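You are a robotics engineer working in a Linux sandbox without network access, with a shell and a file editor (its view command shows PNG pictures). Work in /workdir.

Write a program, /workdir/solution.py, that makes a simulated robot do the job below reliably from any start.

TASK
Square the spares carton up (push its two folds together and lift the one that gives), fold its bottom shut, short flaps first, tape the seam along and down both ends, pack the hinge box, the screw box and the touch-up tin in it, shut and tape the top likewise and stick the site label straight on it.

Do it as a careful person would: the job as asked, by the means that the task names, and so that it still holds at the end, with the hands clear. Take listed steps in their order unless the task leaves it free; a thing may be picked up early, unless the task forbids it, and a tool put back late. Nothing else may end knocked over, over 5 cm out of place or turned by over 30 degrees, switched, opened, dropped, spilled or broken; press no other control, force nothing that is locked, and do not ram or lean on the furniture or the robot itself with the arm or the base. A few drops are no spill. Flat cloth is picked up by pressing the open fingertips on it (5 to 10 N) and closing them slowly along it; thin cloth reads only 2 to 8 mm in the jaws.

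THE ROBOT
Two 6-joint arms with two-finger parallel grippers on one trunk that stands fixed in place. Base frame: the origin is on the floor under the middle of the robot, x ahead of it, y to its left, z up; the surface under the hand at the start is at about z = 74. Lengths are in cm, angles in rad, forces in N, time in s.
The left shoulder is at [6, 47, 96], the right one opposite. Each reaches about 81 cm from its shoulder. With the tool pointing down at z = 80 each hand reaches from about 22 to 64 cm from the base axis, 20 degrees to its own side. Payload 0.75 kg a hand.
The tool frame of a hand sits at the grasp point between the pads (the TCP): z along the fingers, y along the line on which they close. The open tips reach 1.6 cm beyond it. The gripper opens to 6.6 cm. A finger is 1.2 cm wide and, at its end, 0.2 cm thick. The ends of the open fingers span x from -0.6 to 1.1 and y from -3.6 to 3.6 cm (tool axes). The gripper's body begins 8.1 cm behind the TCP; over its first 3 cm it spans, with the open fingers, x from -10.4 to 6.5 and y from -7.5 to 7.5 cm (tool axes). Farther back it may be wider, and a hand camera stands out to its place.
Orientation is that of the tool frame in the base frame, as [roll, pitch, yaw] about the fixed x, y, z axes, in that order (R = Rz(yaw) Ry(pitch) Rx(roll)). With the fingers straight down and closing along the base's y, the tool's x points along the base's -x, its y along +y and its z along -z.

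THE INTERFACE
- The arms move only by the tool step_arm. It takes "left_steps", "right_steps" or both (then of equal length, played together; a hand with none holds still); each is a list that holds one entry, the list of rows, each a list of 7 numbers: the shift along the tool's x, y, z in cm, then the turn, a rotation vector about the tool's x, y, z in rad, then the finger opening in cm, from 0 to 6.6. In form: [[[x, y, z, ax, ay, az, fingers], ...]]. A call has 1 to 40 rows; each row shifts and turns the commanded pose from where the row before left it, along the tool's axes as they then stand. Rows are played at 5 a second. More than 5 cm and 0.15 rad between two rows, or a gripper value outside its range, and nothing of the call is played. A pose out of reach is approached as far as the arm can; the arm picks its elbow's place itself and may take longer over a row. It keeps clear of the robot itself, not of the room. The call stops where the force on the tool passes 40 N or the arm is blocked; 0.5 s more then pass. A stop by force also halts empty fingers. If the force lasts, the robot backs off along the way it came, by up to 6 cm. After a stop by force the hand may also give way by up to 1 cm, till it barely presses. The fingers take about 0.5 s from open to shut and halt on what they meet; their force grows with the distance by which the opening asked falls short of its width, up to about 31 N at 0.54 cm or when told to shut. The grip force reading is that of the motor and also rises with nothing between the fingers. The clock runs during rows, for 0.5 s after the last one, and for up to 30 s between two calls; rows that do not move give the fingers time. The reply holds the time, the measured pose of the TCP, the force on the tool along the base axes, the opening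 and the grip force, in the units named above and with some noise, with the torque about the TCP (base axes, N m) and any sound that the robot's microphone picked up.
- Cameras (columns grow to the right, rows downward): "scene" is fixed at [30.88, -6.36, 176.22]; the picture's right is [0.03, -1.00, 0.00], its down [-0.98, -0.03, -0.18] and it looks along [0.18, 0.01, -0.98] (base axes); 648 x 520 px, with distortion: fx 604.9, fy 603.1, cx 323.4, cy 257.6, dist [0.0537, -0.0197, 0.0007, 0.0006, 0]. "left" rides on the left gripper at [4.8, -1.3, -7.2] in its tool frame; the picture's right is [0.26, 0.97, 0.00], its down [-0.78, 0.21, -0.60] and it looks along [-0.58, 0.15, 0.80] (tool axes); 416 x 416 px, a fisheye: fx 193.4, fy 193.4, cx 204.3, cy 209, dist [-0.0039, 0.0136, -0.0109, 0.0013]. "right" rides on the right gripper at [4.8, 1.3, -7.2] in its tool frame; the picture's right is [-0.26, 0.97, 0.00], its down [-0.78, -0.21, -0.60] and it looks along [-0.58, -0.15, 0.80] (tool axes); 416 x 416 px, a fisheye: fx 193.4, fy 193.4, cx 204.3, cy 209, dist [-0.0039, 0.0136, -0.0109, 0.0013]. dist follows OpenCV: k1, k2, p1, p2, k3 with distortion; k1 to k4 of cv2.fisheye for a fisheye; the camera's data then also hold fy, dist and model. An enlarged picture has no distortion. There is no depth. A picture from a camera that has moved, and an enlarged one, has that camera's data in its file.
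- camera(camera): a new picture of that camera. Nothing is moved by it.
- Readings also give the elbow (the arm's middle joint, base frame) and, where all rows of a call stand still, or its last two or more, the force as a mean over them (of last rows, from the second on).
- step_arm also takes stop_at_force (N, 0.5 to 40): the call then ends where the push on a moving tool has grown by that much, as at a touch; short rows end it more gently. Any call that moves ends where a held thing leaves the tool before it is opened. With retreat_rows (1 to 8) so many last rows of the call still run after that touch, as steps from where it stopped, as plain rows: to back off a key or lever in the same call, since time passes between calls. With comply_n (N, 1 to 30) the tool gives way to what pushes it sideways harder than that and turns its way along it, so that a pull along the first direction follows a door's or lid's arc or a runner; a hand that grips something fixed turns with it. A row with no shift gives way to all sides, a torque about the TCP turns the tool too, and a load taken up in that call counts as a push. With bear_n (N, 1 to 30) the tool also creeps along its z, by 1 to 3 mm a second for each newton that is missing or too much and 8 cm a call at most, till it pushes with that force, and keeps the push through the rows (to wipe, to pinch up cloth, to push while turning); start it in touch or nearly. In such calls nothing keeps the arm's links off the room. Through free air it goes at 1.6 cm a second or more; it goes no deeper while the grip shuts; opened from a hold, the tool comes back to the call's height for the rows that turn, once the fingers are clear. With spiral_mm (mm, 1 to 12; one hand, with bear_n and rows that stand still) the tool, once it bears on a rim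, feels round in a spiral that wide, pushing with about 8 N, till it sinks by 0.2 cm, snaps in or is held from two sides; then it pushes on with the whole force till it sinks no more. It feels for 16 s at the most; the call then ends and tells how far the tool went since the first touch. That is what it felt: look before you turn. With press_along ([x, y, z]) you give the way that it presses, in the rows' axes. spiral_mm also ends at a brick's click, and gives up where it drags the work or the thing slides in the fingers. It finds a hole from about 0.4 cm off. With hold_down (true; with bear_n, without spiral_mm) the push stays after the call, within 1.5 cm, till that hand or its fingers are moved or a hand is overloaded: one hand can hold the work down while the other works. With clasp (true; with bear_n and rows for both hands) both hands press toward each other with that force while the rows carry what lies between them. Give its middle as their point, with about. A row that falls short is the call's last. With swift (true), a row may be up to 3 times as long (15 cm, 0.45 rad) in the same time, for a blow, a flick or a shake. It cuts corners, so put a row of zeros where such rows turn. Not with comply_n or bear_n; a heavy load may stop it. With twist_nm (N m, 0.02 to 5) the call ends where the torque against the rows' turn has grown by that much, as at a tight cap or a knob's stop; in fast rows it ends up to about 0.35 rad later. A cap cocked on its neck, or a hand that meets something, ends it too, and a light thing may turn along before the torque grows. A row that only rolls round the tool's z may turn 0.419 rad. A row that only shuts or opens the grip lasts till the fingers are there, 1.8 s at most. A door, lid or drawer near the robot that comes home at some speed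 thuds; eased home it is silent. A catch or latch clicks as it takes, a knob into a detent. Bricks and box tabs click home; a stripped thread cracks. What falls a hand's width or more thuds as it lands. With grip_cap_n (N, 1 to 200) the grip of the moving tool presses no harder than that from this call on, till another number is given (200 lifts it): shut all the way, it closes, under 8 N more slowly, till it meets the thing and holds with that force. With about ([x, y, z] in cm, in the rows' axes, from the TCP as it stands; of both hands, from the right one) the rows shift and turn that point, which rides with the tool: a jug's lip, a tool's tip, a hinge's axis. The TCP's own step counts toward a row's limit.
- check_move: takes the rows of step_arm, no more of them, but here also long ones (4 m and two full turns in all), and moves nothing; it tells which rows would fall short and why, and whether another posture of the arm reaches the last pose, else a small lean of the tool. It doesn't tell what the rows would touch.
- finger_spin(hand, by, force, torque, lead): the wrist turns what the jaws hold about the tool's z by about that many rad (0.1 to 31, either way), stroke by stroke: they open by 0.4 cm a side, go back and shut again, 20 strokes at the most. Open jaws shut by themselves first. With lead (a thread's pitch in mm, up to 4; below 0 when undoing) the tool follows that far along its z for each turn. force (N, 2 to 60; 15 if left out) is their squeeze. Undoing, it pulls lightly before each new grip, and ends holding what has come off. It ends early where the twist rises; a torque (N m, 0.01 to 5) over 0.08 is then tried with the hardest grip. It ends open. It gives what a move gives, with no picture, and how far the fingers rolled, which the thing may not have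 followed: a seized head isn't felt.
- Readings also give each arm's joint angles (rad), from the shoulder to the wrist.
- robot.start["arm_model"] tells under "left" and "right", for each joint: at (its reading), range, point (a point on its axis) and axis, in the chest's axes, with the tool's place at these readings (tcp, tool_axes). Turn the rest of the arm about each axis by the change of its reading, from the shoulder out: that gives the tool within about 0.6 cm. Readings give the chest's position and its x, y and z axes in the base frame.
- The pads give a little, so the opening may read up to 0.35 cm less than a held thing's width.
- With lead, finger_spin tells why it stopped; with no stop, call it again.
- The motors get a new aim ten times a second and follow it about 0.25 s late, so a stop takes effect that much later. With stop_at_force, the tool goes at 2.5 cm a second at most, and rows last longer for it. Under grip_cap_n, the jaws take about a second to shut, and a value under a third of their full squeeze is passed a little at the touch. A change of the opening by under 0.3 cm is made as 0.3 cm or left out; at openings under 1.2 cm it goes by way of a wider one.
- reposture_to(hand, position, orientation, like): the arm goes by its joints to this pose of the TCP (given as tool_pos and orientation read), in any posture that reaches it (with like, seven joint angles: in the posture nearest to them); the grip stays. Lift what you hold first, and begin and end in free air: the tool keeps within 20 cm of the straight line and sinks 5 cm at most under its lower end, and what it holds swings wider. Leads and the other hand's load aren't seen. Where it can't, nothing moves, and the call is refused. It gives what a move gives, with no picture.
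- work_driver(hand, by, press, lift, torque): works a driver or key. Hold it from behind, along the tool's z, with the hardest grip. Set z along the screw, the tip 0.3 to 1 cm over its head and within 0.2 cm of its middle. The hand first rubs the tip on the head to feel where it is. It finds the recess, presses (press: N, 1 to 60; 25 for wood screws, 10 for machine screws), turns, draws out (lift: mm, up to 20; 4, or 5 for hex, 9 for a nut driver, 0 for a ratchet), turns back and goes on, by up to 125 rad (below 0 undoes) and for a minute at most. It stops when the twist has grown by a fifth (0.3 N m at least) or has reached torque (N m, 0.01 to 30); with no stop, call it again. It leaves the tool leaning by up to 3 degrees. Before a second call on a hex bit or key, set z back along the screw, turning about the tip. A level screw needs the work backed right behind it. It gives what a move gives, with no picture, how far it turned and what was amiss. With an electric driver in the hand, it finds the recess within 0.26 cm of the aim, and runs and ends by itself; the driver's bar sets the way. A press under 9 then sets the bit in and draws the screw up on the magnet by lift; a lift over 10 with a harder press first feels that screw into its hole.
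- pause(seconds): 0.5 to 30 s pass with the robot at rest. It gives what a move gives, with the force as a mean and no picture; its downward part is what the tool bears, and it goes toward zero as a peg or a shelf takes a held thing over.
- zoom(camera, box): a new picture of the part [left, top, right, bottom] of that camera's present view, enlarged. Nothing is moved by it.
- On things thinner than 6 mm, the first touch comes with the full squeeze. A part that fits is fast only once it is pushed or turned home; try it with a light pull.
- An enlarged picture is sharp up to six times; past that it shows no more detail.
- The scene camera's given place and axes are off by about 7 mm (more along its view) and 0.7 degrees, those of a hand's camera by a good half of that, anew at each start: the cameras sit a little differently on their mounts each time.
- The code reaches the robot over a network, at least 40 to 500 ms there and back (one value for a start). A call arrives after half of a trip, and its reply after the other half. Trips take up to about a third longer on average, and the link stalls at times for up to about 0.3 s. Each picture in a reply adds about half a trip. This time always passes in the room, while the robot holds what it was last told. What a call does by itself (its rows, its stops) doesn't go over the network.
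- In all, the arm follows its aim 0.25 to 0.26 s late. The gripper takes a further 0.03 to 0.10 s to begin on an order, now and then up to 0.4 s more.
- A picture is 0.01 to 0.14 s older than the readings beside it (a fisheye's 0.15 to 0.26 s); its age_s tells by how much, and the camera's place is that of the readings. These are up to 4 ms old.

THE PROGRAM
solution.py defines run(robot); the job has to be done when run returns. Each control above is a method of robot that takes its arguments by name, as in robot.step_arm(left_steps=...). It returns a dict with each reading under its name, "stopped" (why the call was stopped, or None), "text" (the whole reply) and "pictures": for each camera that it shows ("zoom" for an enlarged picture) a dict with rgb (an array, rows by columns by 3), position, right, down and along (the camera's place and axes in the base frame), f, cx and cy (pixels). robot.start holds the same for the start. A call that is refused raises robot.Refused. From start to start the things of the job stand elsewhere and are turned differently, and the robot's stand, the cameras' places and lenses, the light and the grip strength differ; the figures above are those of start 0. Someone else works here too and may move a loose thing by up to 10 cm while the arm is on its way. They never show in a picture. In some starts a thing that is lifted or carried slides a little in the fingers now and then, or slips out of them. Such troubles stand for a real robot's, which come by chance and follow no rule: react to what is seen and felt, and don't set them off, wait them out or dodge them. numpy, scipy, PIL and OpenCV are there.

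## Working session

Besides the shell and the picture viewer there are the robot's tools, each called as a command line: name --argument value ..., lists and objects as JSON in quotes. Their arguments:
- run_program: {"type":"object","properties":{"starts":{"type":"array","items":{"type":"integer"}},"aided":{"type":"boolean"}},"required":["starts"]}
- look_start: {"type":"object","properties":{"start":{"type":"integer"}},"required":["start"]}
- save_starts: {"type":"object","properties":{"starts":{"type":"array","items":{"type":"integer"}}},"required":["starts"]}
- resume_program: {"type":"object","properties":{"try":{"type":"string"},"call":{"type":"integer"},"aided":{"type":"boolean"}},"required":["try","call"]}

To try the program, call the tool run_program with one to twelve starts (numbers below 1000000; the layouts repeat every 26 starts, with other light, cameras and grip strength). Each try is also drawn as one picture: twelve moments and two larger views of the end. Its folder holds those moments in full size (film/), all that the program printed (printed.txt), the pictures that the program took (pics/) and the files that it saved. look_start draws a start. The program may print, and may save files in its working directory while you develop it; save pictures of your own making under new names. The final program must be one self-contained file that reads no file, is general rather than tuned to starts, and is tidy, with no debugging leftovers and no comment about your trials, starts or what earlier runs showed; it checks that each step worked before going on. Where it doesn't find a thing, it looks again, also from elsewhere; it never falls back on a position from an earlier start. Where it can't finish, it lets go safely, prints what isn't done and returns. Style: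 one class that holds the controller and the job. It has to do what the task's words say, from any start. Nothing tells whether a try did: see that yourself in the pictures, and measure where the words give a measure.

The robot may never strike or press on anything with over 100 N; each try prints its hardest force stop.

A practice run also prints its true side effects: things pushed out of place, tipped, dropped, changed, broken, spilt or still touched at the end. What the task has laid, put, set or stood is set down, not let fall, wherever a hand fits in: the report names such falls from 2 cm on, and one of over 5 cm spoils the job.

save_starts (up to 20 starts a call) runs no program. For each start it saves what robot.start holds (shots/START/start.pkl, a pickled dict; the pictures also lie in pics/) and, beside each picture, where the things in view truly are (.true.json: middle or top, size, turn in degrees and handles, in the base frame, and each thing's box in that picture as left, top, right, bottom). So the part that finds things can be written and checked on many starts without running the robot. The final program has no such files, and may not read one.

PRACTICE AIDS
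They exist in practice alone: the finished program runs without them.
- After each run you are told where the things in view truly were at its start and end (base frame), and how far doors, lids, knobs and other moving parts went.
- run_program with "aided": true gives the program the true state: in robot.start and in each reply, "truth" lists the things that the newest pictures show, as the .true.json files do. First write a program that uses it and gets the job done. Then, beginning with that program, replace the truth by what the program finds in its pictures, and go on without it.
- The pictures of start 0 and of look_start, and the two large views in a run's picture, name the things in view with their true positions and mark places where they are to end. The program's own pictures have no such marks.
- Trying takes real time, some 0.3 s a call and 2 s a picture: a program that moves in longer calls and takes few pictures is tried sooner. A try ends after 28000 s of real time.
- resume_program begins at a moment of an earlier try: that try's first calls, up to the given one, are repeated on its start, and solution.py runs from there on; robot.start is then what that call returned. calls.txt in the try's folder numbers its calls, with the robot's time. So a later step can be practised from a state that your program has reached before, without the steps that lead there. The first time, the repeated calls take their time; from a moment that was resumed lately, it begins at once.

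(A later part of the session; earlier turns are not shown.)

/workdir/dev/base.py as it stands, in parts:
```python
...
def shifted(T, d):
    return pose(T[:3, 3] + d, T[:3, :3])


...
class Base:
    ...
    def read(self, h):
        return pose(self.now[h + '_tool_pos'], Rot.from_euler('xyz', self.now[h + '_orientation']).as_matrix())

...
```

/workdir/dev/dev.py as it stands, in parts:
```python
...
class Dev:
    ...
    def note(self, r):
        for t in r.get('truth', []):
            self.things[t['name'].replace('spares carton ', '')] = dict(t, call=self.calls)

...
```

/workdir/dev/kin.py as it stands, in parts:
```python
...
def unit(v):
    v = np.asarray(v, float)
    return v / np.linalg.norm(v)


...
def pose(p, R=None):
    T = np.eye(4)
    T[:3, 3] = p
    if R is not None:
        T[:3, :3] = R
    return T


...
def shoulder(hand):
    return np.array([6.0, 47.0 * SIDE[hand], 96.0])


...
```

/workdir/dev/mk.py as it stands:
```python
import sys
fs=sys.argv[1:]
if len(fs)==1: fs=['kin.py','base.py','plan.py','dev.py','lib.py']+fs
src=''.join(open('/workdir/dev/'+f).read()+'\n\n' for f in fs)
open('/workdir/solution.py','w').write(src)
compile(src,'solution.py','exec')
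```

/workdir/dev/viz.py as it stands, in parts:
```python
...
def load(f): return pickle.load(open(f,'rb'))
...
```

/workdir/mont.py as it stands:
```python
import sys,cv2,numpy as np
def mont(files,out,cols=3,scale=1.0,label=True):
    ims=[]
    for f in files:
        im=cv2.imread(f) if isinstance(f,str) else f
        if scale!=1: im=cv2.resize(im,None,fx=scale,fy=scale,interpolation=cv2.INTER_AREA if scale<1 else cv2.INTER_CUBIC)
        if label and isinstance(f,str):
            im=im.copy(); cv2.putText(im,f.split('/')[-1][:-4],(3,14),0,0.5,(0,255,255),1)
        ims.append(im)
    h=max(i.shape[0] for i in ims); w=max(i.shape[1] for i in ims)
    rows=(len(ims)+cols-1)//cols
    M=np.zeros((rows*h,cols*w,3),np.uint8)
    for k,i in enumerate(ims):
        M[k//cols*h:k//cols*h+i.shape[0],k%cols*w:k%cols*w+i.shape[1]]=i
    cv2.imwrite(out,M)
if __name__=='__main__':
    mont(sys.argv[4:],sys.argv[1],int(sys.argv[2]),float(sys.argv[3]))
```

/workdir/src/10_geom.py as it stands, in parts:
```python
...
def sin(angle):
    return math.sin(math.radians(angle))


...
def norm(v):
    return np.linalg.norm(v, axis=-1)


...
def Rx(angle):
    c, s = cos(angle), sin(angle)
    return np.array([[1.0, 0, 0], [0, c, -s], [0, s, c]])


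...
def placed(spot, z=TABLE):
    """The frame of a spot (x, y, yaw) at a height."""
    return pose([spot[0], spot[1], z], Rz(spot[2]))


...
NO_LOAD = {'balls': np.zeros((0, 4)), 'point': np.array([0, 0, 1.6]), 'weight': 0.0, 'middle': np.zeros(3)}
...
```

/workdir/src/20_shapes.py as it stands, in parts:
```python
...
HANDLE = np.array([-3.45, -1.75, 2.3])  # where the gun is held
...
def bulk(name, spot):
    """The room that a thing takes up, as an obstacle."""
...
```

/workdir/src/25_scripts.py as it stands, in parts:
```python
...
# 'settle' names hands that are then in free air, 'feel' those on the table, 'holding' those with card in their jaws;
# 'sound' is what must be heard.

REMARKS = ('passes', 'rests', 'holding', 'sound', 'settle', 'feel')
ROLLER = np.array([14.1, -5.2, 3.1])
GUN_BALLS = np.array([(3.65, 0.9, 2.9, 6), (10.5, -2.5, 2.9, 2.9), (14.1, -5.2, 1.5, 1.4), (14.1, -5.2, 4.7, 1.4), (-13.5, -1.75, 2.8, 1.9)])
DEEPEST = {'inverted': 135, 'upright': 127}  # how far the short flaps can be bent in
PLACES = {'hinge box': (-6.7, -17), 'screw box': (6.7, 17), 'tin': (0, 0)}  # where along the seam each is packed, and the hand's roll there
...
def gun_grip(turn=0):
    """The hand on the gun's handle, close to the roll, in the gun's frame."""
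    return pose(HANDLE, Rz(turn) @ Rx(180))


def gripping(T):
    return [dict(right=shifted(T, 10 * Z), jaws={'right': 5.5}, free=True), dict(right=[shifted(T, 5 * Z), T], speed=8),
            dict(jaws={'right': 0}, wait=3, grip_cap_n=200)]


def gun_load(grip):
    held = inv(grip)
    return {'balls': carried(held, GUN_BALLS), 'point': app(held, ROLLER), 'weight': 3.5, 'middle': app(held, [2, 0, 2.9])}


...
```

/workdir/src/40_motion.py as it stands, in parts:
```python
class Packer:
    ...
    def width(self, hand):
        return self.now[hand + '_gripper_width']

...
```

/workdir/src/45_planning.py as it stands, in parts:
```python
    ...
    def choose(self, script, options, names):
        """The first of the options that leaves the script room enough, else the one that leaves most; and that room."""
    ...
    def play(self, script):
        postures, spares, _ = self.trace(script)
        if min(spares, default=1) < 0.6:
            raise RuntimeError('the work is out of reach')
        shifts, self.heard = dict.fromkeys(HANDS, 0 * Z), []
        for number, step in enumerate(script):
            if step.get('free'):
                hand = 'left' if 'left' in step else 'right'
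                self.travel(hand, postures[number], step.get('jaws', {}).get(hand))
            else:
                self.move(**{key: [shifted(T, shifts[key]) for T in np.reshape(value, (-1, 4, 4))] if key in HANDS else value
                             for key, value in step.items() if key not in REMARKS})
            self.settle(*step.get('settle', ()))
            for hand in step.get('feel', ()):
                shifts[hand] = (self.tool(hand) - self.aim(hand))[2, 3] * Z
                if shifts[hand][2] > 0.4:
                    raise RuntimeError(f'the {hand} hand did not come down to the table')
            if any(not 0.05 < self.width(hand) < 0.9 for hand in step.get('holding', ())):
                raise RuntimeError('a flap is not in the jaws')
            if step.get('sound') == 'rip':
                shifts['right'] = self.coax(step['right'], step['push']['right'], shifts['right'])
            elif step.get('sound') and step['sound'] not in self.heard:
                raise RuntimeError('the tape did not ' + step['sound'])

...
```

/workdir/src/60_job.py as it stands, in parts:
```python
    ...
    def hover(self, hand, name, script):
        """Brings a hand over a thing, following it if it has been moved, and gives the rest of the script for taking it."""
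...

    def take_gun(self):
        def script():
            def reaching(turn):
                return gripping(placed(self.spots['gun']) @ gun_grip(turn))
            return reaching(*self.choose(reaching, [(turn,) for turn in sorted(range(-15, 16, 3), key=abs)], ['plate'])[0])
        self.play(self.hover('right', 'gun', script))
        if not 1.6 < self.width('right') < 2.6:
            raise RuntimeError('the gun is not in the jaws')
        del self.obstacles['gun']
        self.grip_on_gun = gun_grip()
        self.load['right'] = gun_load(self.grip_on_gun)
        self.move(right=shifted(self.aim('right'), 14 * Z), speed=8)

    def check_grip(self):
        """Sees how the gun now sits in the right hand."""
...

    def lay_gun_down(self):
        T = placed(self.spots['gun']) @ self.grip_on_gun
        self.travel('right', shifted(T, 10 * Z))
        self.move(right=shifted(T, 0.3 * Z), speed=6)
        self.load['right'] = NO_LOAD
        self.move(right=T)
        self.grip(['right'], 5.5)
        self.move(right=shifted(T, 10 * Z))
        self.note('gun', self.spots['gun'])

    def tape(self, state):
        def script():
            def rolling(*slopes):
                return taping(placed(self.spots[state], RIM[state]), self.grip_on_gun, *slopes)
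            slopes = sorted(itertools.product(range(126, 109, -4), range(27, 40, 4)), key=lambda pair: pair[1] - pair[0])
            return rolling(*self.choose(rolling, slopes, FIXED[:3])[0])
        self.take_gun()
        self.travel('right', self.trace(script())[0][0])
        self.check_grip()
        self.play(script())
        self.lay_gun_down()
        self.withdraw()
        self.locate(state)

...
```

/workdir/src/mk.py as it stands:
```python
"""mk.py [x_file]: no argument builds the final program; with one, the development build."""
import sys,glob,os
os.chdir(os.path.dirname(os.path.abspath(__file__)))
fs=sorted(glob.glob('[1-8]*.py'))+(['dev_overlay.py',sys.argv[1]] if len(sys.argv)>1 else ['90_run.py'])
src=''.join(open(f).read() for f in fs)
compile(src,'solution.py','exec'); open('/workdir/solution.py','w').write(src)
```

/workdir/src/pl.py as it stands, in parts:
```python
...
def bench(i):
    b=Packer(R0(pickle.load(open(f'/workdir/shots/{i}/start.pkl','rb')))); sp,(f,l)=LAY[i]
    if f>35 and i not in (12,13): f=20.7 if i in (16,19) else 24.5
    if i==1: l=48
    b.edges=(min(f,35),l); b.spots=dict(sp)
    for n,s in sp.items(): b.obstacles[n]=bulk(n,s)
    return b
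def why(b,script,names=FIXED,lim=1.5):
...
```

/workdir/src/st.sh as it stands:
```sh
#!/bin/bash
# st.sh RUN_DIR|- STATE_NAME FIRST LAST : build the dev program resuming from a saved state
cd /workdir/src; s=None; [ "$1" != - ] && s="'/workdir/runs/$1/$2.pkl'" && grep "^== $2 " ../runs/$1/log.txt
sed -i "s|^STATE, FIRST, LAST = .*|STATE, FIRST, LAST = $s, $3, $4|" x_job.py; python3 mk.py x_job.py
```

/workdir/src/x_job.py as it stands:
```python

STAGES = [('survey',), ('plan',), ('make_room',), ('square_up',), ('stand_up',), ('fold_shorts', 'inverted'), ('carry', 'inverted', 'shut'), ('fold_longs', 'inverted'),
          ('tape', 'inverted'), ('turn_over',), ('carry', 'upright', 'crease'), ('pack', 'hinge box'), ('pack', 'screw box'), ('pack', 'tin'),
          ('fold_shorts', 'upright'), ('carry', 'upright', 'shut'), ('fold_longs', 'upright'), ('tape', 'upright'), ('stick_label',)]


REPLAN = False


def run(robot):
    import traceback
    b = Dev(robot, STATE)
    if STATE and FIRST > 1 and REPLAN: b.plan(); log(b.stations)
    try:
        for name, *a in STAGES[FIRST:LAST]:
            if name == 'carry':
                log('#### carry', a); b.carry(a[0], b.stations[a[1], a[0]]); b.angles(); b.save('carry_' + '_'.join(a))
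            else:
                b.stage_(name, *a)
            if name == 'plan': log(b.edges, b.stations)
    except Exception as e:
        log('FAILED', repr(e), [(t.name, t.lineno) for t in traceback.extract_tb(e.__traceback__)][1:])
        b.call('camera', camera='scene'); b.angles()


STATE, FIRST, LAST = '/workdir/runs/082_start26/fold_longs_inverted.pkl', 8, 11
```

```bash
cd /workdir/src; cat 50_seeing.py 55_finding.py dev_overlay.py pl.py
```

```text
    # ------------------------------------------------------------ looking

    def view(self, camera, picture):
        """A picture with what is needed to measure in it."""
        if camera not in self.grey:
            self.grey[camera] = table_grey(picture)
        arms = [self.balls(h, self.joints(h), self.width(h)) for h in HANDS if h != camera]
        if camera in HANDS:
            arms.append(carried(self.tool(camera), finger_balls(self.width(camera)) * [1, 1, 1, 1.35]))
        view = {'camera': camera, 'picture': picture, 'maps': colour_maps(picture, self.grey[camera]),
                'arms': np.vstack(arms), 'mount': camera_pose(picture)}
        if camera in HANDS:
            view.update(motors=self.motors(camera), mount=inv(self.reading(camera)) @ view['mount'])
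        return view

    def look(self, camera):
        return self.view(camera, self.call('camera', camera=camera)['pictures'][camera])

    def eye(self, view, error=None):
        """Where the camera of a view truly was."""
        camera = view['camera']
        error = self.errors[camera] if error is None else error
        T = view['mount'] @ offset(error[-6:])
        return footing(camera, error) @ fk(camera, view['motors'] + error[:6]) @ T if camera in HANDS else T

    def overhead(self, views, points, colours):
        """The colours' maps at these points, blended from all views, and the weight that each view has at each point."""
        sums, weights = dict.fromkeys(colours, 0), []
        for view in views:
            eye = self.eye(view)
            pixels, way = project(view['picture'], eye, points), eye[:3, 3] - points
            weight = sample(view['maps']['known'], pixels) * ramp(way[..., 2] / norm(way), 0.55, 0.9) * (way @ eye[:3, 2] < 0)
            weights.append(weight * ~hidden(eye[:3, 3], points, view['arms']) * np.minimum(view['picture']['f'] / norm(way), 10))
            for c in colours:
                sums[c] = sums[c] + (sample(view['maps'][c], pixels).T * weights[-1].T).T
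        return {c: np.float32(sums[c].T / (sum(weights).T + 0.05)).T for c in colours}, np.array(weights)

    def table_edge(self, views, points, contrast):
        """The first row of these points on the table's plane at which the table ends in a straight line, or the view does."""
        maps, weights = self.overhead(views, points, ['rgb'])
        usable = (weights.sum(axis=0) > 1) & (np.abs(app(inv(placed(self.spots['flat'])), points) + 8.5 * Y) > (16, 23, 1)).any(axis=-1)
        change = np.ma.masked_array(maps['rgb'][4:] - maps['rgb'][:-4], np.dstack([~(usable[4:] & usable[:-4])] * 3))
        strength = norm(np.ma.median(change, axis=1).filled(1))
        return points[3 + np.argmax(np.r_[strength, 1] > contrast), 0]

    def match(self, views, name, spot, reach, turns):
        """The best match of a thing within reach (cm) of a spot and at these turns from it: its score, up to 1, and its spot."""
        parts = shape(name, spot)
        height = max(p[1][2, 3] for p in parts)
        radius = max(norm(p[1][:2, 3] - spot[:2]) + norm(p[2]) for p in parts) + 2
        step = max(0.3, radius / 50)
        inner, outer = (np.arange(-int(r / step), int(r / step) + 1) * step for r in (radius, radius + reach))
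        maps, weights = self.overhead(views, grid(spot[0] + outer, spot[1] + outer, height), {p[0] for p in parts} - {'any'})
        unseen = np.float32(0.35 * ramp(weights.sum(axis=0), 0.5, 0))
        origin = np.average([self.eye(view)[:3, 3] for view in views], axis=0, weights=weights.sum(axis=(1, 2)) + 1e-9)
        best = (-1, spot)
        for turn in turns:
            turned = np.r_[spot[:2], spot[2] + turn, spot[3:]]
            seen, score = cast(origin, grid(spot[0] + inner, spot[1] + inner, height), shape(name, turned)), 0
            for colour, values in maps.items():
                inside = seen == colour
                around = (cv2.blur(np.float32(inside), (9, 9)) > 0.1) & ~inside & (seen != 'any')
                template = np.float32(inside / max(1, inside.sum()) - around / max(1, around.sum()))
                score = score + cv2.matchTemplate(values + unseen, template, cv2.TM_CCORR) / len(maps)
            where = np.array(np.unravel_index(score.argmax(), score.shape))
            if score.max() > best[0]:
                best = (float(score.max()), np.r_[turned[:2] + (where - (len(score) - 1) / 2) * step, turned[2:]])
        return best

    def fit(self, views, spots, reaches, calibrate=False):
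        """Moves the things (and the cameras' and joints' errors) till their outlines lie on those in the views.

        Gives the spots, and for each thing the share of its outline that was found there.
        """
        state = {name: np.array(spot, float) for name, spot in spots.items()}
        prior = {name: (spot.copy(), SPOT_SPREAD[:len(spot)]) for name, spot in state.items()}
        for camera in {view['camera'] for view in views} if calibrate else ():
            state[camera] = self.errors[camera].copy()
            prior[camera] = (0, ERROR_SPREAD[camera in HANDS])
        ends = np.cumsum([0] + [len(x) for x in state.values()])
        columns = {key: slice(a, b) for key, a, b in zip(state, ends, ends[1:])}
        for reach in reaches:
            bodies = {name: [shape(name, state[name] + d) for d in nudges(prior[name][1])] for name in spots}
            slopes, misses, noise, names, sought = [], [], [], [], dict.fromkeys(spots, 0)
            for view in views:
                camera, picture = view['camera'], view['picture']
                eyes = [self.eye(view, state[camera] + d) for d in nudges(prior[camera][1])] if calibrate else [self.eye(view)]
                for name, body in bodies.items():
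                    index, local, found, normal, count = outline(view, eyes[0], body[0], reach)
                    sought[name] += count
                    if len(index) < 4:
                        continue
                    points = [placed_points(parts, index, local) for parts in body]
                    slope = np.zeros((len(index), ends[-1]))
                    for key, pairs in ((name, [(eyes[0], p) for p in points]), (camera, [(e, points[0]) for e in eyes])):
                        miss = np.column_stack([((project(picture, *pair) - found) * normal).sum(axis=1) for pair in pairs])
                        if key in columns:
                            slope[:, columns[key]] = (miss[:, 1:] - miss[:, :1]) / NUDGE
                    pixel = norm(points[0] - eyes[0][:3, 3]) / picture['f']
                    slopes.append(slope), misses.append(miss[:, 0]), noise.append(np.hypot(0.4, max(0.06, reach / 5) / pixel))
                    names += [name] * len(index)
            if not names:
                return spots, dict.fromkeys(spots, 0.0)
            noise = np.concatenate(noise)
            slope, miss = np.vstack(slopes) / noise[:, None], np.concatenate(misses) / noise
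            drift, step = np.concatenate([(state[key] - prior[key][0]) / prior[key][1] for key in state]), np.zeros(ends[-1])
            for _ in range(8):
                weighted = slope.T / (1 + (miss + slope @ step) ** 2) / 6
                step = -np.linalg.solve(weighted @ slope + np.eye(ends[-1]), weighted @ miss + drift)
            for key in state:
                state[key] += step[columns[key]] * prior[key][1]
        for camera in state.keys() - spots.keys():
            if camera in HANDS:
                self.q[camera] = self.q[camera] + (state[camera] - self.errors[camera])[:6]
            self.errors[camera] = state[camera]
        close = np.array(names)[np.abs(miss + slope @ step) < 2]
        return {name: state[name] for name in spots}, {name: (close == name).sum() / max(sought[name], 12) for name in spots}

    # ------------------------------------------------------------ finding the things

    def note(self, name, spot):
        self.spots[name] = np.array(spot, float)
        self.obstacles['carton' if name in CARTON else name] = bulk(name, spot)

    def find(self, name, views, reach=12, search=False):
        """Looks for a thing where it was last seen, then within reach (cm) of there; tells whether it was found."""
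        def fitted(guess):
            spots, shares = self.fit(views, {name: guess}, (2, 1.2, 0.7, 0.4, 0.3))
            return shares[name], spots[name]
        share, spot = (0, None) if search else fitted(self.spots[name])
        if share < 0.8:
            guess = self.match(views, name, self.spots[name], reach, TURNS.get(name, range(-24, 25, 6)))[1]
            share, spot = max((share, spot), fitted(guess), key=lambda result: result[0])
        if share > 0.4:
            self.note(name, spot)
        return share > 0.4

    def withdraw(self, *hands):
        for hand in hands or HANDS:
            self.travel(hand, REST, speed=25)

    def view_from_above(self, hand, place):
        """A picture of a place on the table, by a hand's camera."""
        way = np.r_[place[:2], 104] - shoulder(hand)
        heading, distance = math.degrees(math.atan2(way[1], way[0])), np.clip(norm(way), 25, 46)
        R = Rz(heading) @ DOWN @ Ry(10 - min(norm(way) - distance, 30))
        self.travel(hand, pose(shoulder(hand) + distance * unit(way) + 8 * Z * ('carton' in self.obstacles), R))
        return self.look(hand)

    def locate(self, name, guess=None, reach=12):
        """Finds a thing with the scene camera or, failing that, with a hand's camera as well."""
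        if guess is not None:
            self.note(name, guess)
        views = [self.look('scene')]
        if not self.find(name, views, reach):
            hand = 'left' if self.spots[name][1] > -20 else 'right'
            self.withdraw(hand)
            if not self.find(name, [self.look('scene'), self.view_from_above(hand, self.spots[name])], 2 * reach):
                raise RuntimeError(f'the {name} {"carton " * (name in CARTON)}is not to be seen')
        return self.spots[name]

    def sights(self, hand, target):
        """Postures, as unlike as can be, from which a hand's camera sees the target."""
        found, random = [], np.random.default_rng(0)
        heading, other = math.degrees(math.atan2(*(target - shoulder(hand))[1::-1])), self.balls(OTHER[hand], self.q[OTHER[hand]])
        for _ in range(600):
            wrist = shoulder(hand) + Rz(heading + random.uniform(-35, 35)) @ [random.uniform(28, 56), 0, random.uniform(4, 30)]
            R = axes(target - wrist, -Rz(heading)[:, 0]) @ Rz(random.uniform(-100, 100)) @ Ry(random.uniform(-5, 30)) @ Rx(random.uniform(-25, 25))
            q, spare = ik(hand, pose(wrist + HAND * R[:, 2], R))
            if spare > 2 and self.room(hand, q) > 0.3 and q[4] > 0.4:
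                balls = self.balls(hand, q)
                if min(gap(balls, obstacle) for obstacle in self.obstacles.values()) > 3 and gap_between(balls, other) > 5:
                    found.append(q)
        chosen = [self.q[hand]]
        for _ in range(9):
            chosen.append(max(found, key=lambda q: norm((q - np.array(chosen)) * [2, 2, 2, 1, 1.5, 0.7]).min()))
        for i in range(1, 9):
            chosen[i:] = sorted(chosen[i:], key=lambda q: np.abs(q - chosen[i - 1]).max())
        return chosen[1:]

    def survey(self):
        """Looks at the bench from many sides, to find all things and how far the joints and cameras are off."""
        self.obstacles['unknown'] = block(pose([60, 0, 78]), [200, 200, 12]) + block(pose([80, -15, 90]), [40, 80, 26])
        self.spots = {name: np.array(middle, float) for name, (middle, _) in SEARCH.items()}
        self.withdraw()
        views = [self.look('scene')]
        if not self.find('flat', views, SEARCH['flat'][1], True):
            self.locate('flat')
        first = self.spots['flat']
        for hand in HANDS:
            for q in self.sights(hand, app(placed(first), [0, -8.5, 1])):
                self.travel(hand, q, speed=25)
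                views.append(self.look(hand))
            for x, y in ((42, 22), (50, 32)) if hand == 'left' else ((48, -52),):
                self.travel(hand, pose([x, y, 100], DOWN @ Ry(10)), speed=25)
                views.append(self.look(hand))
            self.withdraw(hand)
        if norm((self.locate('flat') - first) * [1, 1, 0.3]) > 0.5:
            raise RuntimeError('the carton was moved during the survey')
        spots, shares = self.fit(views, {'flat': first}, (5, 4, 3, 2, 1.2, 0.7, 0.4), calibrate=True)
        if shares['flat'] < 0.3:
            raise RuntimeError('the views do not agree')
        self.note('flat', spots['flat'])
        for name in ('label', 'gun', *GOODS):
            if not self.find(name, views, SEARCH[name][1], True):
                self.locate(name, reach=SEARCH[name][1])
        things = {name: self.spots[name] for name in ('flat', 'label', 'gun', *GOODS)}
        for name, spot in self.fit(views, things, (0.7, 0.4, 0.3), calibrate=True)[0].items():
            self.note(name, spot)
        self.note('leaflet', self.match(views, 'leaflet', self.spots['leaflet'], SEARCH['leaflet'][1], TURNS['leaflet'])[1])
        front = self.table_edge(views, grid(np.arange(39, 19, -0.25), np.arange(-60, 30, 0.5), TABLE), 0.07)[0]
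        left = self.table_edge(views, grid(np.arange(front + 2, 72, 0.5), np.arange(24, 50, 0.25), TABLE).swapaxes(0, 1), 0.2)[1]
        self.edges = (front, left)
        del self.obstacles['unknown']

# ================================================================ development overlay
import os, pickle, sys, time
np.set_printoptions(precision=2, suppress=True, linewidth=220)


def log(*a):
    with open('log.txt', 'a') as f:
        print(*a, file=f)


class Dev(Packer):
    TRACE = ()
    share = []

    def __init__(self, robot, state=None):
        self.calls, self.things, self.stage = 0, {}, ''
        if state:
            self.robot = robot
            self.__dict__.update(pickle.load(open(state, 'rb'))); self.errors['known'] = np.zeros(6); self.heard = []
        else:
            super().__init__(robot)
            self.truths(robot.start)

    def save(self, name):
        d = {k: v for k, v in self.__dict__.items() if k not in ('robot', 'script')}
        d['now'] = {k: v for k, v in self.now.items() if k != 'pictures'}
        pickle.dump(d, open(name + '.pkl', 'wb'))
        log(f'== {name} call {self.calls} t {self.now["time"]:.0f}')

    def truths(self, r):
        for t in r.get('truth', []):
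            self.things[t['name'].replace('spares carton ', '')] = dict(t, call=self.calls)

    def where(self):
        f, out = sys._getframe(2), []
        while f:
            if f.f_code.co_name not in ('call', 'move', 'travel', 'grip', 'relax', 'where', 'run', 'look', 'wrapped', 'play', 'withdraw', '<module>', '<lambda>') and 'solution' in f.f_code.co_filename:
                out.append(f'{f.f_code.co_name}:{f.f_lineno}')
            f = f.f_back
        return out[0] if out else ''

    def call(self, name, **k):
        self.calls += 1
        r = super().call(name, **k)
        self.truths(r)
        if name in ('camera', 'zoom'):
            for cam, p in r['pictures'].items():
                os.makedirs('dump', exist_ok=True)
                pickle.dump(dict(pic=p, src=k['camera'], now={a: v for a, v in self.now.items() if a != 'pictures'}, things=self.things, errors=self.errors,
                                 grey=self.grey, spots=self.spots, where=self.where(), calls=self.calls), open(f'dump/{self.calls:04d}_{k["camera"]}.pkl', 'wb'))
        else:
            extra = [l for l in r['text'].split('\n') if l and not l.startswith(('left_', 'right_', 'time', 'chest', 'left joints', 'right joints', 'stops so far'))]
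            if extra:
                log('  NOTE', self.calls, ' | '.join(extra)[:230])
        return r

    def play(self, script):
        self.script = script
        w = self.why(script)
        if w: log('  tight', self.where(), w)
        super().play(script)

    def why(b, script, lim=0.6):
        out = {}
        def put(k, v):
            if v < lim: out[k] = min(out.get(k, 9), round(float(v), 1))
        post, _, _ = b.trace(script)
        for h in HANDS:
            q = None; jaw = b.jaw[h]; load = b.load[h]
            for n, st in enumerate(script):
                jaw = st.get('jaws', {}).get(h, jaw); ps = st.get(h, [])
                for T in [ps] if isinstance(ps, np.ndarray) else ps:
                    load = st.get('load', load); T = inv(footing(h, b.errors[h])) @ T
                    if st.get('free') or q is None:
                        q = post[n] if st.get('free') else b.q[h]; sg = np.sign(q[4])
                    q, r = ik_near(h, T, q); put(f'{h[0]}{n}reach', r + .3); put(f'{h[0]}{n}strength', strength(h, q, load['weight'])); m = q - b.errors[h][:6]; d = np.minimum(m - LIMITS[:, 0], LIMITS[:, 1] - m)
                    put(f'{h[0]}{n}j{d.argmin()+1}', 25 * d.min()); put(f'{h[0]}{n}sing', sg * 20 * q[4] - 3)
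                    B = b.balls(h, q, jaw, load)
                    for o in FIXED:
                        if o in b.obstacles: g = gaps(B, b.obstacles[o]); put(f'{h[0]}{n}{o}#{g.argmin()}', g.min() + lim)
        for n, st in enumerate(script):
            if 'passes' in st:
                for o in (*FIXED, *GOODS):
                    if o in b.obstacles: put(f'c{n}{o}', gap(np.column_stack([st['passes'], 0 * st['passes'][:, 0]]), b.obstacles[o]) + lim)
            if 'rests' in st: put(f'rest{n}', st['rests'][:, 0].min() - b.edges[0] + 3.5 + lim)
        return ' '.join(f'{k}={v if k[-1] in "hg" or k[-2] == "j" else round(v - lim, 1)}' for k, v in out.items())

    def move(self, left=None, right=None, **k):
        try:
            super().move(left, right, **k)
        finally:
            out = [f'[{self.calls}] {self.where()}']
            for h, g in zip(HANDS, (left, right)):
                if g is not None or h in (k.get('jaws') or {}) or h in (k.get('push') or {}):
                    M = self.tool(h)
                    out.append(f"{h[0].upper()} p{M[:3, 3].round(1)} e{(M[:3, 3] - self.aim(h)[:3, 3]).round(1)} F{np.round(self.now[h + '_force'])} w{self.width(h)}")
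            log(*out)
        if self.where().split(':')[0] in self.TRACE:
            self.snap()

    def true_spot(self, name):
        T = self.things
        if name in RIM and 'inside' in T:
            t = T['inside']; f = 'bottom' if name == 'inverted' else 'top'
            return np.array([*t['top'][:2], self.spots[name][2] + wrap(t['yaw'] - self.spots[name][2], 180), T['left wall']['now']]
                            + [T.get(f'{w} {f} flap', {}).get('now', np.nan) for w in ('left', 'right', 'front', 'back')])
        k, dy = {'flat': ('spares carton', 90), 'lying': ('spares carton', 90), 'hinge box': ('hinge box', 0), 'screw box': ('screw box', 90), 'tin': ('touch-up tin', 0),
                 'gun': ('red tape gun', 0), 'label': ('site label', 90)}.get(name, (None, 0))
        if k in T:
            return np.array([*T[k]['centre'][:2], wrap(T[k]['yaw'] + dy)] + ([T['left wall']['now']] if name == 'lying' else []), float)

    def fit(self, views, spots, reaches, calibrate=False):
        r = super().fit(views, spots, reaches, calibrate)
        if not isinstance(self.share, list): self.share = []
        self.share.append(r[1])
        return r

    def find(self, name, views, *a, **k):
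        self.share = []
        ok = super().find(name, views, *a, **k); t = self.true_spot(name)
        log(f'  find {name} {"" if ok else "FAILED"} share {np.round([s[name] for s in self.share], 2)} {self.spots[name].round(1)} true {None if t is None else t.round(1)}')
        return ok

    def stage_(self, name, *a):
        log(f'#### {name} {a} t={self.now["time"]:.0f} cpu={time.process_time():.0f}')
        getattr(self, name)(*a)
        self.angles(); self.save('_'.join([name, *[x.split()[0] for x in a if isinstance(x, str)]]))

    def snap(self, size=56):
        p = self.robot.start['pictures']['scene'] if 'scene0' not in self.__dict__ else self.scene0
        t = self.things['inside']['top']
        d = np.array([t[0], t[1], 86]) - p['position']; z = d @ p['along']
        u, v, r = p['cx'] + p['f'] * (d @ p['right']) / z, p['cy'] + p['f'] * (d @ p['down']) / z, size / 2 * p['f'] / z
        self.call('zoom', camera='scene', box=[int(b) for b in (max(0, u - r * 1.24), max(0, v - r), min(647, u + r * 1.24), min(519, v + r))])
        self.angles()

    def angles(self):
        ab = lambda n: ''.join(w[0] for w in n.split())
        new = {n: t for n, t in self.things.items() if t['call'] == self.calls}
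        s = ' '.join(f"{ab(n)}={t['now']:.0f}" for n, t in sorted(new.items(), key=lambda x: x[0].split()[::-1]) if 'now' in t)
        for n, t in new.items():
            if n in ('spares carton', 'inside'):
                s += f" | {n[:6]} {t.get('centre', t.get('top'))} y{t.get('yaw')} t{t.get('tilt')}"
        log('       T', s)


    def check_grip(self):
        self.share = []
        super().check_grip(); G = inv(self.grip_on_gun @ inv(gun_grip()))
        log('  slip', np.round([s['slip'] for s in self.share], 2), 'roller', app(G, ROLLER) - ROLLER, 'swing', round(math.degrees(math.atan2(G[0, 2], G[0, 0])), 1))
        if 'red tape gun' in self.things: self.gun_truth()

    def gun_truth(self):
        g = self.things['red tape gun']; G = inv(self.tool('right') @ inv(self.grip_on_gun))
        a, h = app(G, np.add(g['centre'], [.45, .45, 0])), app(G, np.add(g['handles'][0], [.45, .45, 0]))
        log(f"  gun in hand (age {self.calls - g['call']}): centre {(a - [0, 0, 2.9]).round(1)} handle {(h - [-9.3, -1.7, 2.9]).round(1)} pivot {math.degrees(math.atan2((h - a)[2], (a - h)[0])):.1f}")
exec(open('/workdir/src/vz.py').read())
LAY=pickle.load(open('/workdir/layouts.pkl','rb'))
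def bench(i):
    b=Packer(R0(pickle.load(open(f'/workdir/shots/{i}/start.pkl','rb')))); sp,(f,l)=LAY[i]
    if f>35 and i not in (12,13): f=20.7 if i in (16,19) else 24.5
    if i==1: l=48
    b.edges=(min(f,35),l); b.spots=dict(sp)
    for n,s in sp.items(): b.obstacles[n]=bulk(n,s)
    return b
def why(b,script,names=FIXED,lim=1.5):
    out={}
    def put(k,v):
        if v<lim: out[k]=min(out.get(k,9),round(float(v),1))
    post,_,_=b.trace(script)
    for h in HANDS:
        q=None; jaw=b.jaw[h]; load=b.load[h]
        for n,st in enumerate(script):
            jaw=st.get('jaws',{}).get(h,jaw); ps=st.get(h,[])
            for T in [ps] if isinstance(ps,np.ndarray) else ps:
                load=st.get('load',load); T=inv(footing(h,b.errors[h]))@T
                if st.get('free') or q is None:
                    q=post[n] if norm(b.place(h,post[n])[:3,3]-(footing(h,b.errors[h])@T)[:3,3])<2 else ik(h,T)[0]
                    sg=np.sign(q[4])
                q,r=ik_near(h,T,q); put(f'{h[0]}{n}reach',r+.3); put(f'{h[0]}{n}strength',strength(h,q,load['weight'])); m=q-b.errors[h][:6]; d=np.minimum(m-LIMITS[:,0],LIMITS[:,1]-m)
                put(f'{h[0]}{n}j{d.argmin()+1}',25*d.min()); put(f'{h[0]}{n}sing',sg*20*q[4]-3)
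                B=b.balls(h,q,jaw,load)
                for o in names:
                    if o in b.obstacles: g=gaps(B,b.obstacles[o]); put(f'{h[0]}{n}{o}#{g.argmin()}',g.min())
    for n,st in enumerate(script):
        if 'passes' in st:
            for o in names:
                if o in b.obstacles: put(f'c{n}{o}',gap(np.column_stack([st['passes'],0*st['passes'][:,0]]),b.obstacles[o]))
        if 'rests' in st: put(f'rest{n}',st['rests'][:,0].min()-b.edges[0]+3.5)
    return ' '.join(f'{k}={v}' for k,v in out.items())
```

```bash
cd /workdir/runs; ls | tail -30; cat 083_start26/log.txt | cut -c1-200; grep -n "take_gun" -A30 082_start26/log.txt | cut -c1-200 | head -60; nproc; free -g; cat ../last.sh
```

```text
059_start49
060_start26
060_start29
060_start30
060_start43
061_start26
061_start29
061_start43
062_start26
063_start26
064_start26
065_start26
066_start26
067_start26
068_start26
069_start26
070_start26
071_start26
072_start26
073_start26
074_start26
075_start26
076_start26
077_start26
078_start26
079_start26
080_start26
081_start26
082_start26
083_start26
#### tape ('inverted',) t=430 cpu=0
[191] hover:1528 R p[ 47.9 -55.   86.2] e[-0.3 -0.2 -0.1] F[-6.  1.  1.] w5.48
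  find gun  share [0.73 0.73] [ 51.5 -52.8   5.7] true [ 50.9 -53.3   5. ]
[193] take_gun:1636 R p[ 48.2 -54.7  76.2] e[-0.   0.2 -0.1] F[ 2. -0.  2.] w5.48
[194] take_gun:1636 R p[ 48.2 -54.6  76.1] e[-0.   0.3 -0.2] F[ 2. -1.  5.] w2.18
[195] take_gun:1642 R p[ 48.3 -54.6  90.1] e[ 0.1  0.3 -0.2] F[ 1. -0. -9.] w2.18
[196] tape:1675 R p[ 42.1 -37.7 123.3] e[ 0.1  0.2 -0.2] F[ 4.  2. -1.] w2.18
[198] tape:1675 R p[ 66.3 -22.6  98.9] e[-0.3  0.2 -1.5] F[-10.  -2.  -2.] w2.18
  slip [0.62 0.59 0.61 0.61 0.61 0.62] roller [ 0.04  0.   -3.7 ] swing 13.7
  gun in hand (age 0): centre [-0.   0.2 -0.3] handle [-0.   0.1 -0.1] pivot 1.1
  tight tape:1677 r18sing=0.1 r19sing=0.0
FAILED RuntimeError('the work is out of reach') [('stage_', 1830), ('tape', 1677), ('play', 1765), ('play', 1206)]
       T bbf=90 fbf=90 lbf=90 rbf=90 ftf=-0 ltf=0 bw=89 lw=91 rw=91 | spares [39.2, -18.3, 87.6] y-31.0 t90 | inside [43.6, -10.8, 92.1] y-31.0 tNone
48:[193] take_gun:1635 R p[ 48.2 -54.7  76.1] e[ 0.   0.1 -0.2] F[1. 0. 2.] w5.48
49:[194] take_gun:1635 R p[ 48.2 -54.6  76. ] e[ 0.   0.2 -0.3] F[ 4. -1.  3.] w2.18
50:[195] take_gun:1641 R p[ 48.3 -54.6  90.1] e[ 0.1  0.3 -0.2] F[ 1.  0. -8.] w2.18
51-[196] tape:1670 R p[ 42.  -37.9 123.3] e[-0.   0.1 -0.2] F[ 5.  1. -0.] w2.18
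52-[198] tape:1670 R p[ 68.3 -23.7  97. ] e[-0.3  0.3 -1.4] F[-9. -0. -2.] w2.18
53-  slip [0.56 0.54 0.54 0.54 0.55 0.15] roller [ 0.32  0.   -0.22] swing 1.9
54-  gun in hand (age 0): centre [-0.3  0.2 -0. ] handle [-0.4  0.1 -0.1] pivot -0.6
55-  tight tape:1672 r0strength=-0.7 r1strength=0.2 r6strength=0.5
56-FAILED RuntimeError('the work is out of reach') [('stage_', 1825), ('tape', 1672), ('play', 1760), ('play', 1205)]
57-       T bbf=90 fbf=90 lbf=90 rbf=90 btf=3 ltf=0 bw=89 lw=91 rw=91 | inside [43.6, -10.8, 92.1] y-31.0 tNone
2
               total        used        free      shared  buff/cache   available
Mem:               3           0           3           0           0           3
Swap:              0           0           0
#!/bin/bash
# usage: last.sh [cols scale first count] : log of newest run + montage /tmp/a.png
d=$(ls -dt /workdir/runs/* | head -1); echo $d
cut -c1-${W:-200} $d/log.txt | tail -${5:-60}; grep -A12 Traceback $d/printed.txt
python3 /workdir/mont.py /tmp/a.png ${1:-4} ${2:-0.7} $(ls $d/pics/*.png | grep -v '/000_' | tail -n +${3:-1} | head -${4:-12})
```

View /workdir/start0/pics/000_scene.png

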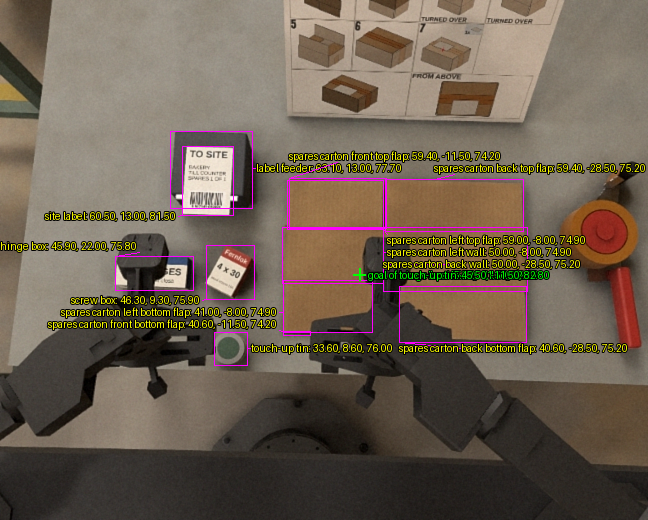

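```bash
cd /workdir/src; python3 - <<'E'
import re
s=open('25_scripts.py').read()
old=s[s.index("def gripping(T):"):s.index("def gun_load(grip):")]
new='''def tipped(spot, roll, up=0):
    """The gun rolled on to its edge. Lifted flat, it would swing nose down between the pads."""
    return placed(spot) @ pose([0, (HANDLE - Rx(roll) @ HANDLE)[1], 6.4 * abs(sin(roll)) + up], Rx(roll))


def fetching(spot, turn, roll):
    """The right hand takes the gun, rolls it on to its edge and lifts it."""
    grip = gun_grip(turn)
    return [dict(right=tipped(spot, 0, 10) @ grip, jaws={'right': 5.5}, free=True), dict(right=[tipped(spot, 0, up) @ grip for up in (5, 0)], speed=8),
            dict(jaws={'right': 0}, wait=3, grip_cap_n=200),
            dict(right=[tipped(spot, share * roll) @ grip for share in (0.3, 0.65, 1)] + [tipped(spot, roll, 8) @ grip], speed=8, load=gun_load(grip))]


def returning(spot, grip, roll):
    """Lays the gun down where it was."""
    return [dict(right=tipped(spot, roll, 8) @ grip, free=True),
            dict(right=[tipped(spot, share * roll, 0.3) @ grip for share in (1, 0.65, 0.3, 0)], speed=8),
            dict(right=tipped(spot, 0) @ grip, load=NO_LOAD),
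            dict(jaws={'right': 5.5}, wait=3),
            dict(right=tipped(spot, 0, 10) @ grip)]


'''
s=s.replace(old,new)
s=s.replace("REMARKS = ('passes', 'rests', 'holding', 'sound', 'settle', 'feel')","REMARKS = ('passes', 'rests', 'holding', 'sound', 'settle', 'feel', 'load')")
s=s.replace("# 'sound' is what must be heard.","# 'sound' is what must be heard, 'load' what the hand carries from this step on.")
open('25_scripts.py','w').write(s)
s=open('45_planning.py').read()
s=s.replace("""            if step.get('free'):
                hand = 'left' if 'left' in step else 'right'
                self.travel""","""            hand = 'left' if 'left' in step else 'right'
            self.load[hand] = step.get('load', self.load[hand])
            if step.get('free'):
                self.travel""")
open('45_planning.py','w').write(s)
s=open('60_job.py').read()
old=s[s.index("    def take_gun(self):"):s.index("    def check_grip(self):")]
new='''    def take_gun(self):
        def script():
            options = itertools.product([self.spots['gun']], sorted(range(-15, 16, 5), key=abs), ROLLS)
            return fetching(*self.choose(fetching, options, ('plate', 'carton', 'leaflet'))[0])
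        *grasp, lift = self.hover('right', 'gun', script)
        self.play(grasp)
        if not 1.6 < self.width('right') < 2.6:
            raise RuntimeError('the gun is not in the jaws')
        del self.obstacles['gun']
        self.grip_on_gun = gun_grip()
        self.play([lift])

'''
s=s.replace(old,new)
old=s[s.index("    def lay_gun_down(self):"):s.index("    def tape(self, state):")]
new='''    def lay_gun_down(self):
        options = [(self.spots['gun'], self.grip_on_gun, roll) for roll in (*ROLLS, 0)]
        self.play(returning(*self.choose(returning, options, ('plate', 'carton', 'leaflet'))[0]))
        self.note('gun', self.spots['gun'])

'''
s=s.replace(old,new)
open('60_job.py','w').write(s)
s=open('25_scripts.py').read()
s=s.replace("DEEPEST =","ROLLS = (65, -65, 50, -50)  # how far the gun may be rolled before it is lifted\nDEEPEST =",1)
open('25_scripts.py','w').write(s)
E
./st.sh 082_start26 fold_longs_inverted 8 11; cat vz.py | head -20
cat > /tmp/t3.py <<'E'
exec(open('/workdir/src/pl.py').read())
for i in range(26):
    b=bench(i); b.obstacles['carton']=bulk('inverted',np.r_[43.5,-10.5,150,[90]*5])
    sp=b.spots['gun']
    print(i,sp.round(0),[ (r,why(b,fetching(sp,0,r),('plate','carton','leaflet'),0.8)) for r in (65,-65,0)])
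E
python3 /tmp/t3.py
```

```text
== fold_longs_inverted call 189 t 430
import sys,glob,pickle,os,time
os.chdir('/workdir/src')
exec(''.join(open(f).read() for f in sorted(glob.glob('[1-8]*.py'))))
np.set_printoptions(precision=2, suppress=True, linewidth=220)
STARTS=[31,45,47,49,37,38,42,32,35,28,46,41]
def dumps(s,run='059'): return [pickle.load(open(f,'rb')) for f in sorted(glob.glob(f'/workdir/runs/{run}_start{s}/dump/*.pkl'))]
def show(ims,cols,name='/tmp/a.png'):
    H=max(i.shape[0] for i in ims); W=max(i.shape[1] for i in ims)
    ims=[i if i.ndim==3 else np.dstack([i]*3) for i in ims]
    ims=[np.pad(np.clip(i,0,255).astype(np.uint8),((0,H-i.shape[0]+2),(0,W-i.shape[1]+2),(0,0))) for i in ims]
    while len(ims)%cols: ims.append(ims[0]*0)
    cv2.imwrite(name,np.vstack([np.hstack(ims[i:i+cols]) for i in range(0,len(ims),cols)])[...,::-1])
class R0:
    def __init__(s,now): s.start=now
def setup(ds):
    b=Packer(R0(ds[0]['now'])); vs=[]
    for d in ds:
        b.now=d['now']; vs.append(b.view(d['src'],d['pic']))
    return b,vs
def truths(things):
0 [ 51. -52.   9.] [(65, ''), (-65, 'r0j4=-2.2 r1j4=-2.2'), (0, '')]
1 [ 45. -44.   9.] [(65, ''), (-65, 'r0j4=-2.2 r1j4=-2.2'), (0, '')]
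2 [ 45. -49.  27.] [(65, ''), (-65, 'r0j4=-2.2 r1j4=-2.2'), (0, '')]
3 [ 47. -48.  -9.] [(65, 'r0j6=0.1 r1j6=0.1 r3j6=-28.9'), (-65, 'r0j6=0.1 r1j6=0.1'), (0, 'r0j6=0.1 r1j6=0.1 r3j6=0.1')]
4 [ 56. -47.   9.] [(65, ''), (-65, 'r0j4=-2.2 r1j4=-2.2'), (0, '')]
5 [ 51. -57.  21.] [(65, 'r3j2=0.1'), (-65, 'r0j4=-2.2 r1j4=-2.2'), (0, '')]
6 [ 42. -60.   6.] [(65, ''), (-65, 'r0j4=-2.2 r1j4=-2.2'), (0, '')]
7 [ 45. -55.   9.] [(65, ''), (-65, 'r0j4=-2.2 r1j4=-2.2'), (0, '')]
8 [ 44. -49.   3.] [(65, ''), (-65, 'r0j4=-2.2 r1j4=-2.2'), (0, '')]
9 [ 41. -44.   9.] [(65, ''), (-65, 'r0j4=-2.2 r1j4=-2.2'), (0, '')]
10 [ 44. -53.   9.] [(65, ''), (-65, 'r0j4=-2.2 r1j4=-2.2'), (0, '')]
11 [ 57. -56.  -3.] [(65, ''), (-65, 'r0j4=-2.2 r1j4=-2.2'), (0, '')]
12 [ 62. -60.   3.] [(65, 'r3reach=-2.9 r3strength=-0.4 r3j2=-7.1'), (-65, 'r0j4=-2.2 r1j4=-2.2'), (0, '')]
13 [ 61. -43.  27.] [(65, 'r3j2=-7.1 r3reach=-2.2'), (-65, 'r0j4=-2.2 r1j4=-2.2'), (0, '')]
14 [ 45. -54.   3.] [(65, ''), (-65, 'r0j4=-2.2 r1j4=-2.2'), (0, '')]
15 [ 46. -48.  31.] [(65, ''), (-65, 'r0j4=-2.2 r1j4=-2.2'), (0, '')]
16 [ 40. -57.  16.] [(65, ''), (-65, 'r0j4=-2.2 r1j4=-2.2'), (0, '')]
17 [ 44. -58.   9.] [(65, ''), (-65, 'r0j4=-2.2 r1j4=-2.2'), (0, '')]
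18 [ 44. -54.  -3.] [(65, ''), (-65, 'r0j4=-2.2 r1j4=-2.2'), (0, '')]
19 [ 43. -57.   0.] [(65, ''), (-65, 'r0j4=-2.2 r1j4=-2.2'), (0, '')]
20 [ 53. -48.   9.] [(65, ''), (-65, 'r0j4=-2.2 r1j4=-2.2'), (0, '')]
21 [ 46. -58.   5.] [(65, ''), (-65, 'r0j4=-2.2 r1j4=-2.2'), (0, '')]
22 [ 44. -43.   3.] [(65, 'r0j4=-2.2 r1j4=-2.2 r3j4=-26.3'), (-65, 'r0j6=-1.8 r1j6=-1.8'), (0, 'r0j6=-1.8 r1j6=-1.8 r3j6=-1.8')]
23 [ 55. -69.   9.] [(65, 'r3reach=-4.1 r3j2=-7.0'), (-65, 'r0j4=-2.2 r1j4=-2.2'), (0, '')]
24 [ 56. -48.  -3.] [(65, 'r0j6=-2.1 r1j6=-2.1 r3j6=-23.0'), (-65, 'r0j6=-2.1 r1j6=-2.1'), (0, 'r0j6=-2.1 r1j6=-2.1 r3j6=-2.1')]
25 [ 49. -61.  -9.] [(65, ''), (-65, 'r0j4=-2.2 r1j4=-2.2'), (0, '')]
```

```bash
cd /workdir/src; python3 - <<'E'
s=open('25_scripts.py').read()
old=s[s.index("def tipped("):s.index("def fetching(")]
new='''def tipped(spot, roll, up=0):
    """The gun rolled on to its edge and drawn within reach. Lifted flat, it would swing nose down between the pads."""
    way = (shoulder('right') - placed(spot)[:3, 3]) * [1, 1, 0]
    step = abs(sin(roll)) * (6.4 * Z + max(0, norm(way) - 44) * unit(way)) + up * Z
    return shifted(placed(spot) @ pose((HANDLE - Rx(roll) @ HANDLE) * Y, Rx(roll)), step)


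'''
s=s.replace(old,new)
open('25_scripts.py','w').write(s)
E
cat > /tmp/t3.py <<'E'
exec(open('/workdir/src/pl.py').read())
for i in range(26):
    b=bench(i); b.obstacles['carton']=bulk('inverted',np.r_[43.5,-10.5,150,[90]*5])
    sp=b.spots['gun']; N=('plate','carton','leaflet')
    o,m=b.choose(fetching,itertools.product([sp], sorted(range(-15, 16, 5), key=abs), ROLLS),N)
    print(i,sp.round(0),o[1:],round(m,1),why(b,fetching(*o),N,.8),end=' | ')
E
python3 /tmp/t3.py
```

```text
0 [ 51. -52.   9.] (0, 65) 6.2  | 1 [ 45. -44.   9.] (0, 65) 1.3  | 2 [ 45. -49.  27.] (0, 65) 6.5  | 3 [ 47. -48.  -9.] (-5, -65) 2.3  | 4 [ 56. -47.   9.] (0, 65) 2.9  | 5 [ 51. -57.  21.] (0, 65) 2.1  | 6 [ 42. -60.   6.] (0, 65) 7.2  | 7 [ 45. -55.   9.] (0, 65) 7.8  | 8 [ 44. -49.   3.] (0, 65) 1.9  | 9 [ 41. -44.   9.] (0, 65) 1.2  | 10 [ 44. -53.   9.] (0, 65) 7.4  | 11 [ 57. -56.  -3.] (0, 65) 2.0  | 12 [ 62. -60.   3.] (0, 65) 4.9  | 13 [ 61. -43.  27.] (0, 65) 3.9  | 14 [ 45. -54.   3.] (0, 65) 5.5  | 15 [ 46. -48.  31.] (0, 65) 1.6  | 16 [ 40. -57.  16.] (0, 65) 6.4  | 17 [ 44. -58.   9.] (0, 65) 7.1  | 18 [ 44. -54.  -3.] (0, 65) 2.2  | 19 [ 43. -57.   0.] (0, 65) 6.2  | 20 [ 53. -48.   9.] (0, 65) 3.8  | 21 [ 46. -58.   5.] (0, 65) 6.8  | 22 [ 44. -43.   3.] (-10, -65) 2.6  | 23 [ 55. -69.   9.] (0, 65) 1.3  | 24 [ 56. -48.  -3.] (-10, -65) 2.3  | 25 [ 49. -61.  -9.] (0, 65) 2.9  | 
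```

```bash
cd /workdir/src; ./st.sh 082_start26 fold_longs_inverted 8 11
```

```text
== fold_longs_inverted call 189 t 430
```

resume_program --try "082_start26" --call 189 --aided true

```text
start 26: the program ran to its end; ended at 540 s after 52 calls; force stops 0; side effects: site carton back bottom is still touched; site tape gun is still touched; picture: runs/084_start26/film.png
truly, at the start (base frame, cm): spares carton middle [50.0, -11.5, 74.2], turned -90.0 degrees; hinge box middle [45.9, 22.0, 75.8], turned -91.0 degrees; spares carton inside top [45.5, -11.5, 82.8], turned -90.0 degrees; screw box middle [46.3, 9.3, 75.9], turned -115.0 degrees; touch-up tin middle [33.6, 8.6, 76.0], turned -113.0 degrees; site label middle [60.5, 13.0, 81.5], turned -90.0 degrees; spares carton back bottom flap middle [40.6, -28.5, 75.2], turned to 0.0 degrees (shut 90.0, open 0.0); spares carton back wall middle [50.0, -28.5, 75.2], turned to 178.0 degrees (shut 90.0, open 0.0); spares carton front bottom flap middle [40.6, -11.5, 74.2], turned to 0.0 degrees (shut 90.0, open 0.0); spares carton left bottom flap middle [41.0, -8.0, 74.9], turned to 0.0 degrees (shut 90.0, open 0.0); spares carton left wall middle [50.0, -8.0, 74.9], turned to 2.0 degrees (shut 90.0, open 0.0); spares carton back top flap middle [59.4, -28.5, 75.2], turned to 0.0 degrees (shut 90.0, open 0.0); spares carton front top flap middle [59.4, -11.5, 74.2], turned to 0.0 degrees (shut 90.0, open 0.0); spares carton left top flap middle [59.0, -8.0, 74.9], turned to 0.0 degrees (shut 90.0, open 0.0); label feeder middle [63.1, 13.0, 77.7], turned -90.0 degrees; red tape gun middle [50.9, -53.3, 76.9], turned 5.0 degrees
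truly, at the end (base frame, cm): spares carton middle [39.3, -18.1, 87.6], turned -31.0 degrees; hinge box middle [46.6, 26.4, 75.8], turned 0.0 degrees; spares carton inside top [43.7, -10.6, 92.1], turned -31.0 degrees; screw box middle [60.2, 26.4, 75.9], turned -90.0 degrees; touch-up tin middle [36.7, 36.4, 76.0], turned -113.0 degrees; site label middle [60.5, 13.0, 81.5], turned -90.0 degrees; spares carton back bottom flap middle [45.6, -6.6, 92.7], turned to 90.3 degrees (shut 90.0, open 0.0); red tape gun middle [26.8, 1.5, 98.9], turned -33.0 degrees; spares carton back wall middle [47.8, -2.9, 87.6], turned to 88.7 degrees (shut 90.0, open 0.0); spares carton left bottom flap middle [36.9, -6.4, 92.3], turned to 90.0 degrees (shut 90.0, open 0.0); spares carton front bottom flap middle [41.5, -14.3, 92.7], turned to 90.2 degrees (shut 90.0, open 0.0); spares carton left wall middle [33.1, -4.2, 87.6], turned to 91.3 degrees (shut 90.0, open 0.0); spares carton right bottom flap middle [50.3, -14.6, 92.3], turned to 90.0 degrees (shut 90.0, open 0.0); spares carton back top flap middle [47.7, -3.2, 78.3], turned to 4.1 degrees (shut 90.0, open 0.0); spares carton right wall middle [54.0, -16.7, 87.6], turned to 91.3 degrees (shut 90.0, open 0.0); spares carton left top flap middle [33.1, -4.3, 78.6], turned to 0.1 degrees (shut 90.0, open 0.0)
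truly, parts that move: spares carton back bottom flap turns from 90 (shut) to 0 (open) degrees: 0 at the start, -1.4 to 90.3 on the way, 90.3 at the end; spares carton back wall turns from 90 (shut) to 0 (open) degrees: 178 at the start, 45 to 178 on the way, 88.7 at the end; spares carton front bottom flap turns from 90 (shut) to 0 (open) degrees: 0 at the start, -10.7 to 90.3 on the way, 90.2 at the end; spares carton left bottom flap turns from 90 (shut) to 0 (open) degrees: 0 at the start, -17.5 to 136.1 on the way, 90 at the end; spares carton left wall turns from 90 (shut) to 0 (open) degrees: 2 at the start, 2 to 135 on the way, 91.3 at the end; spares carton back top flap turns from 90 (shut) to 0 (open) degrees: 0 at the start, -3.5 to 6.2 on the way, 4.1 at the end; spares carton front top flap turns from 90 (shut) to 0 (open) degrees: 0 at the start, -3.9 to 0.6 on the way, -0.5 at the end; spares carton left top flap turns from 90 (shut) to 0 (open) degrees: 0 at the start, 0 to 0.3 on the way, 0.1 at the end
```

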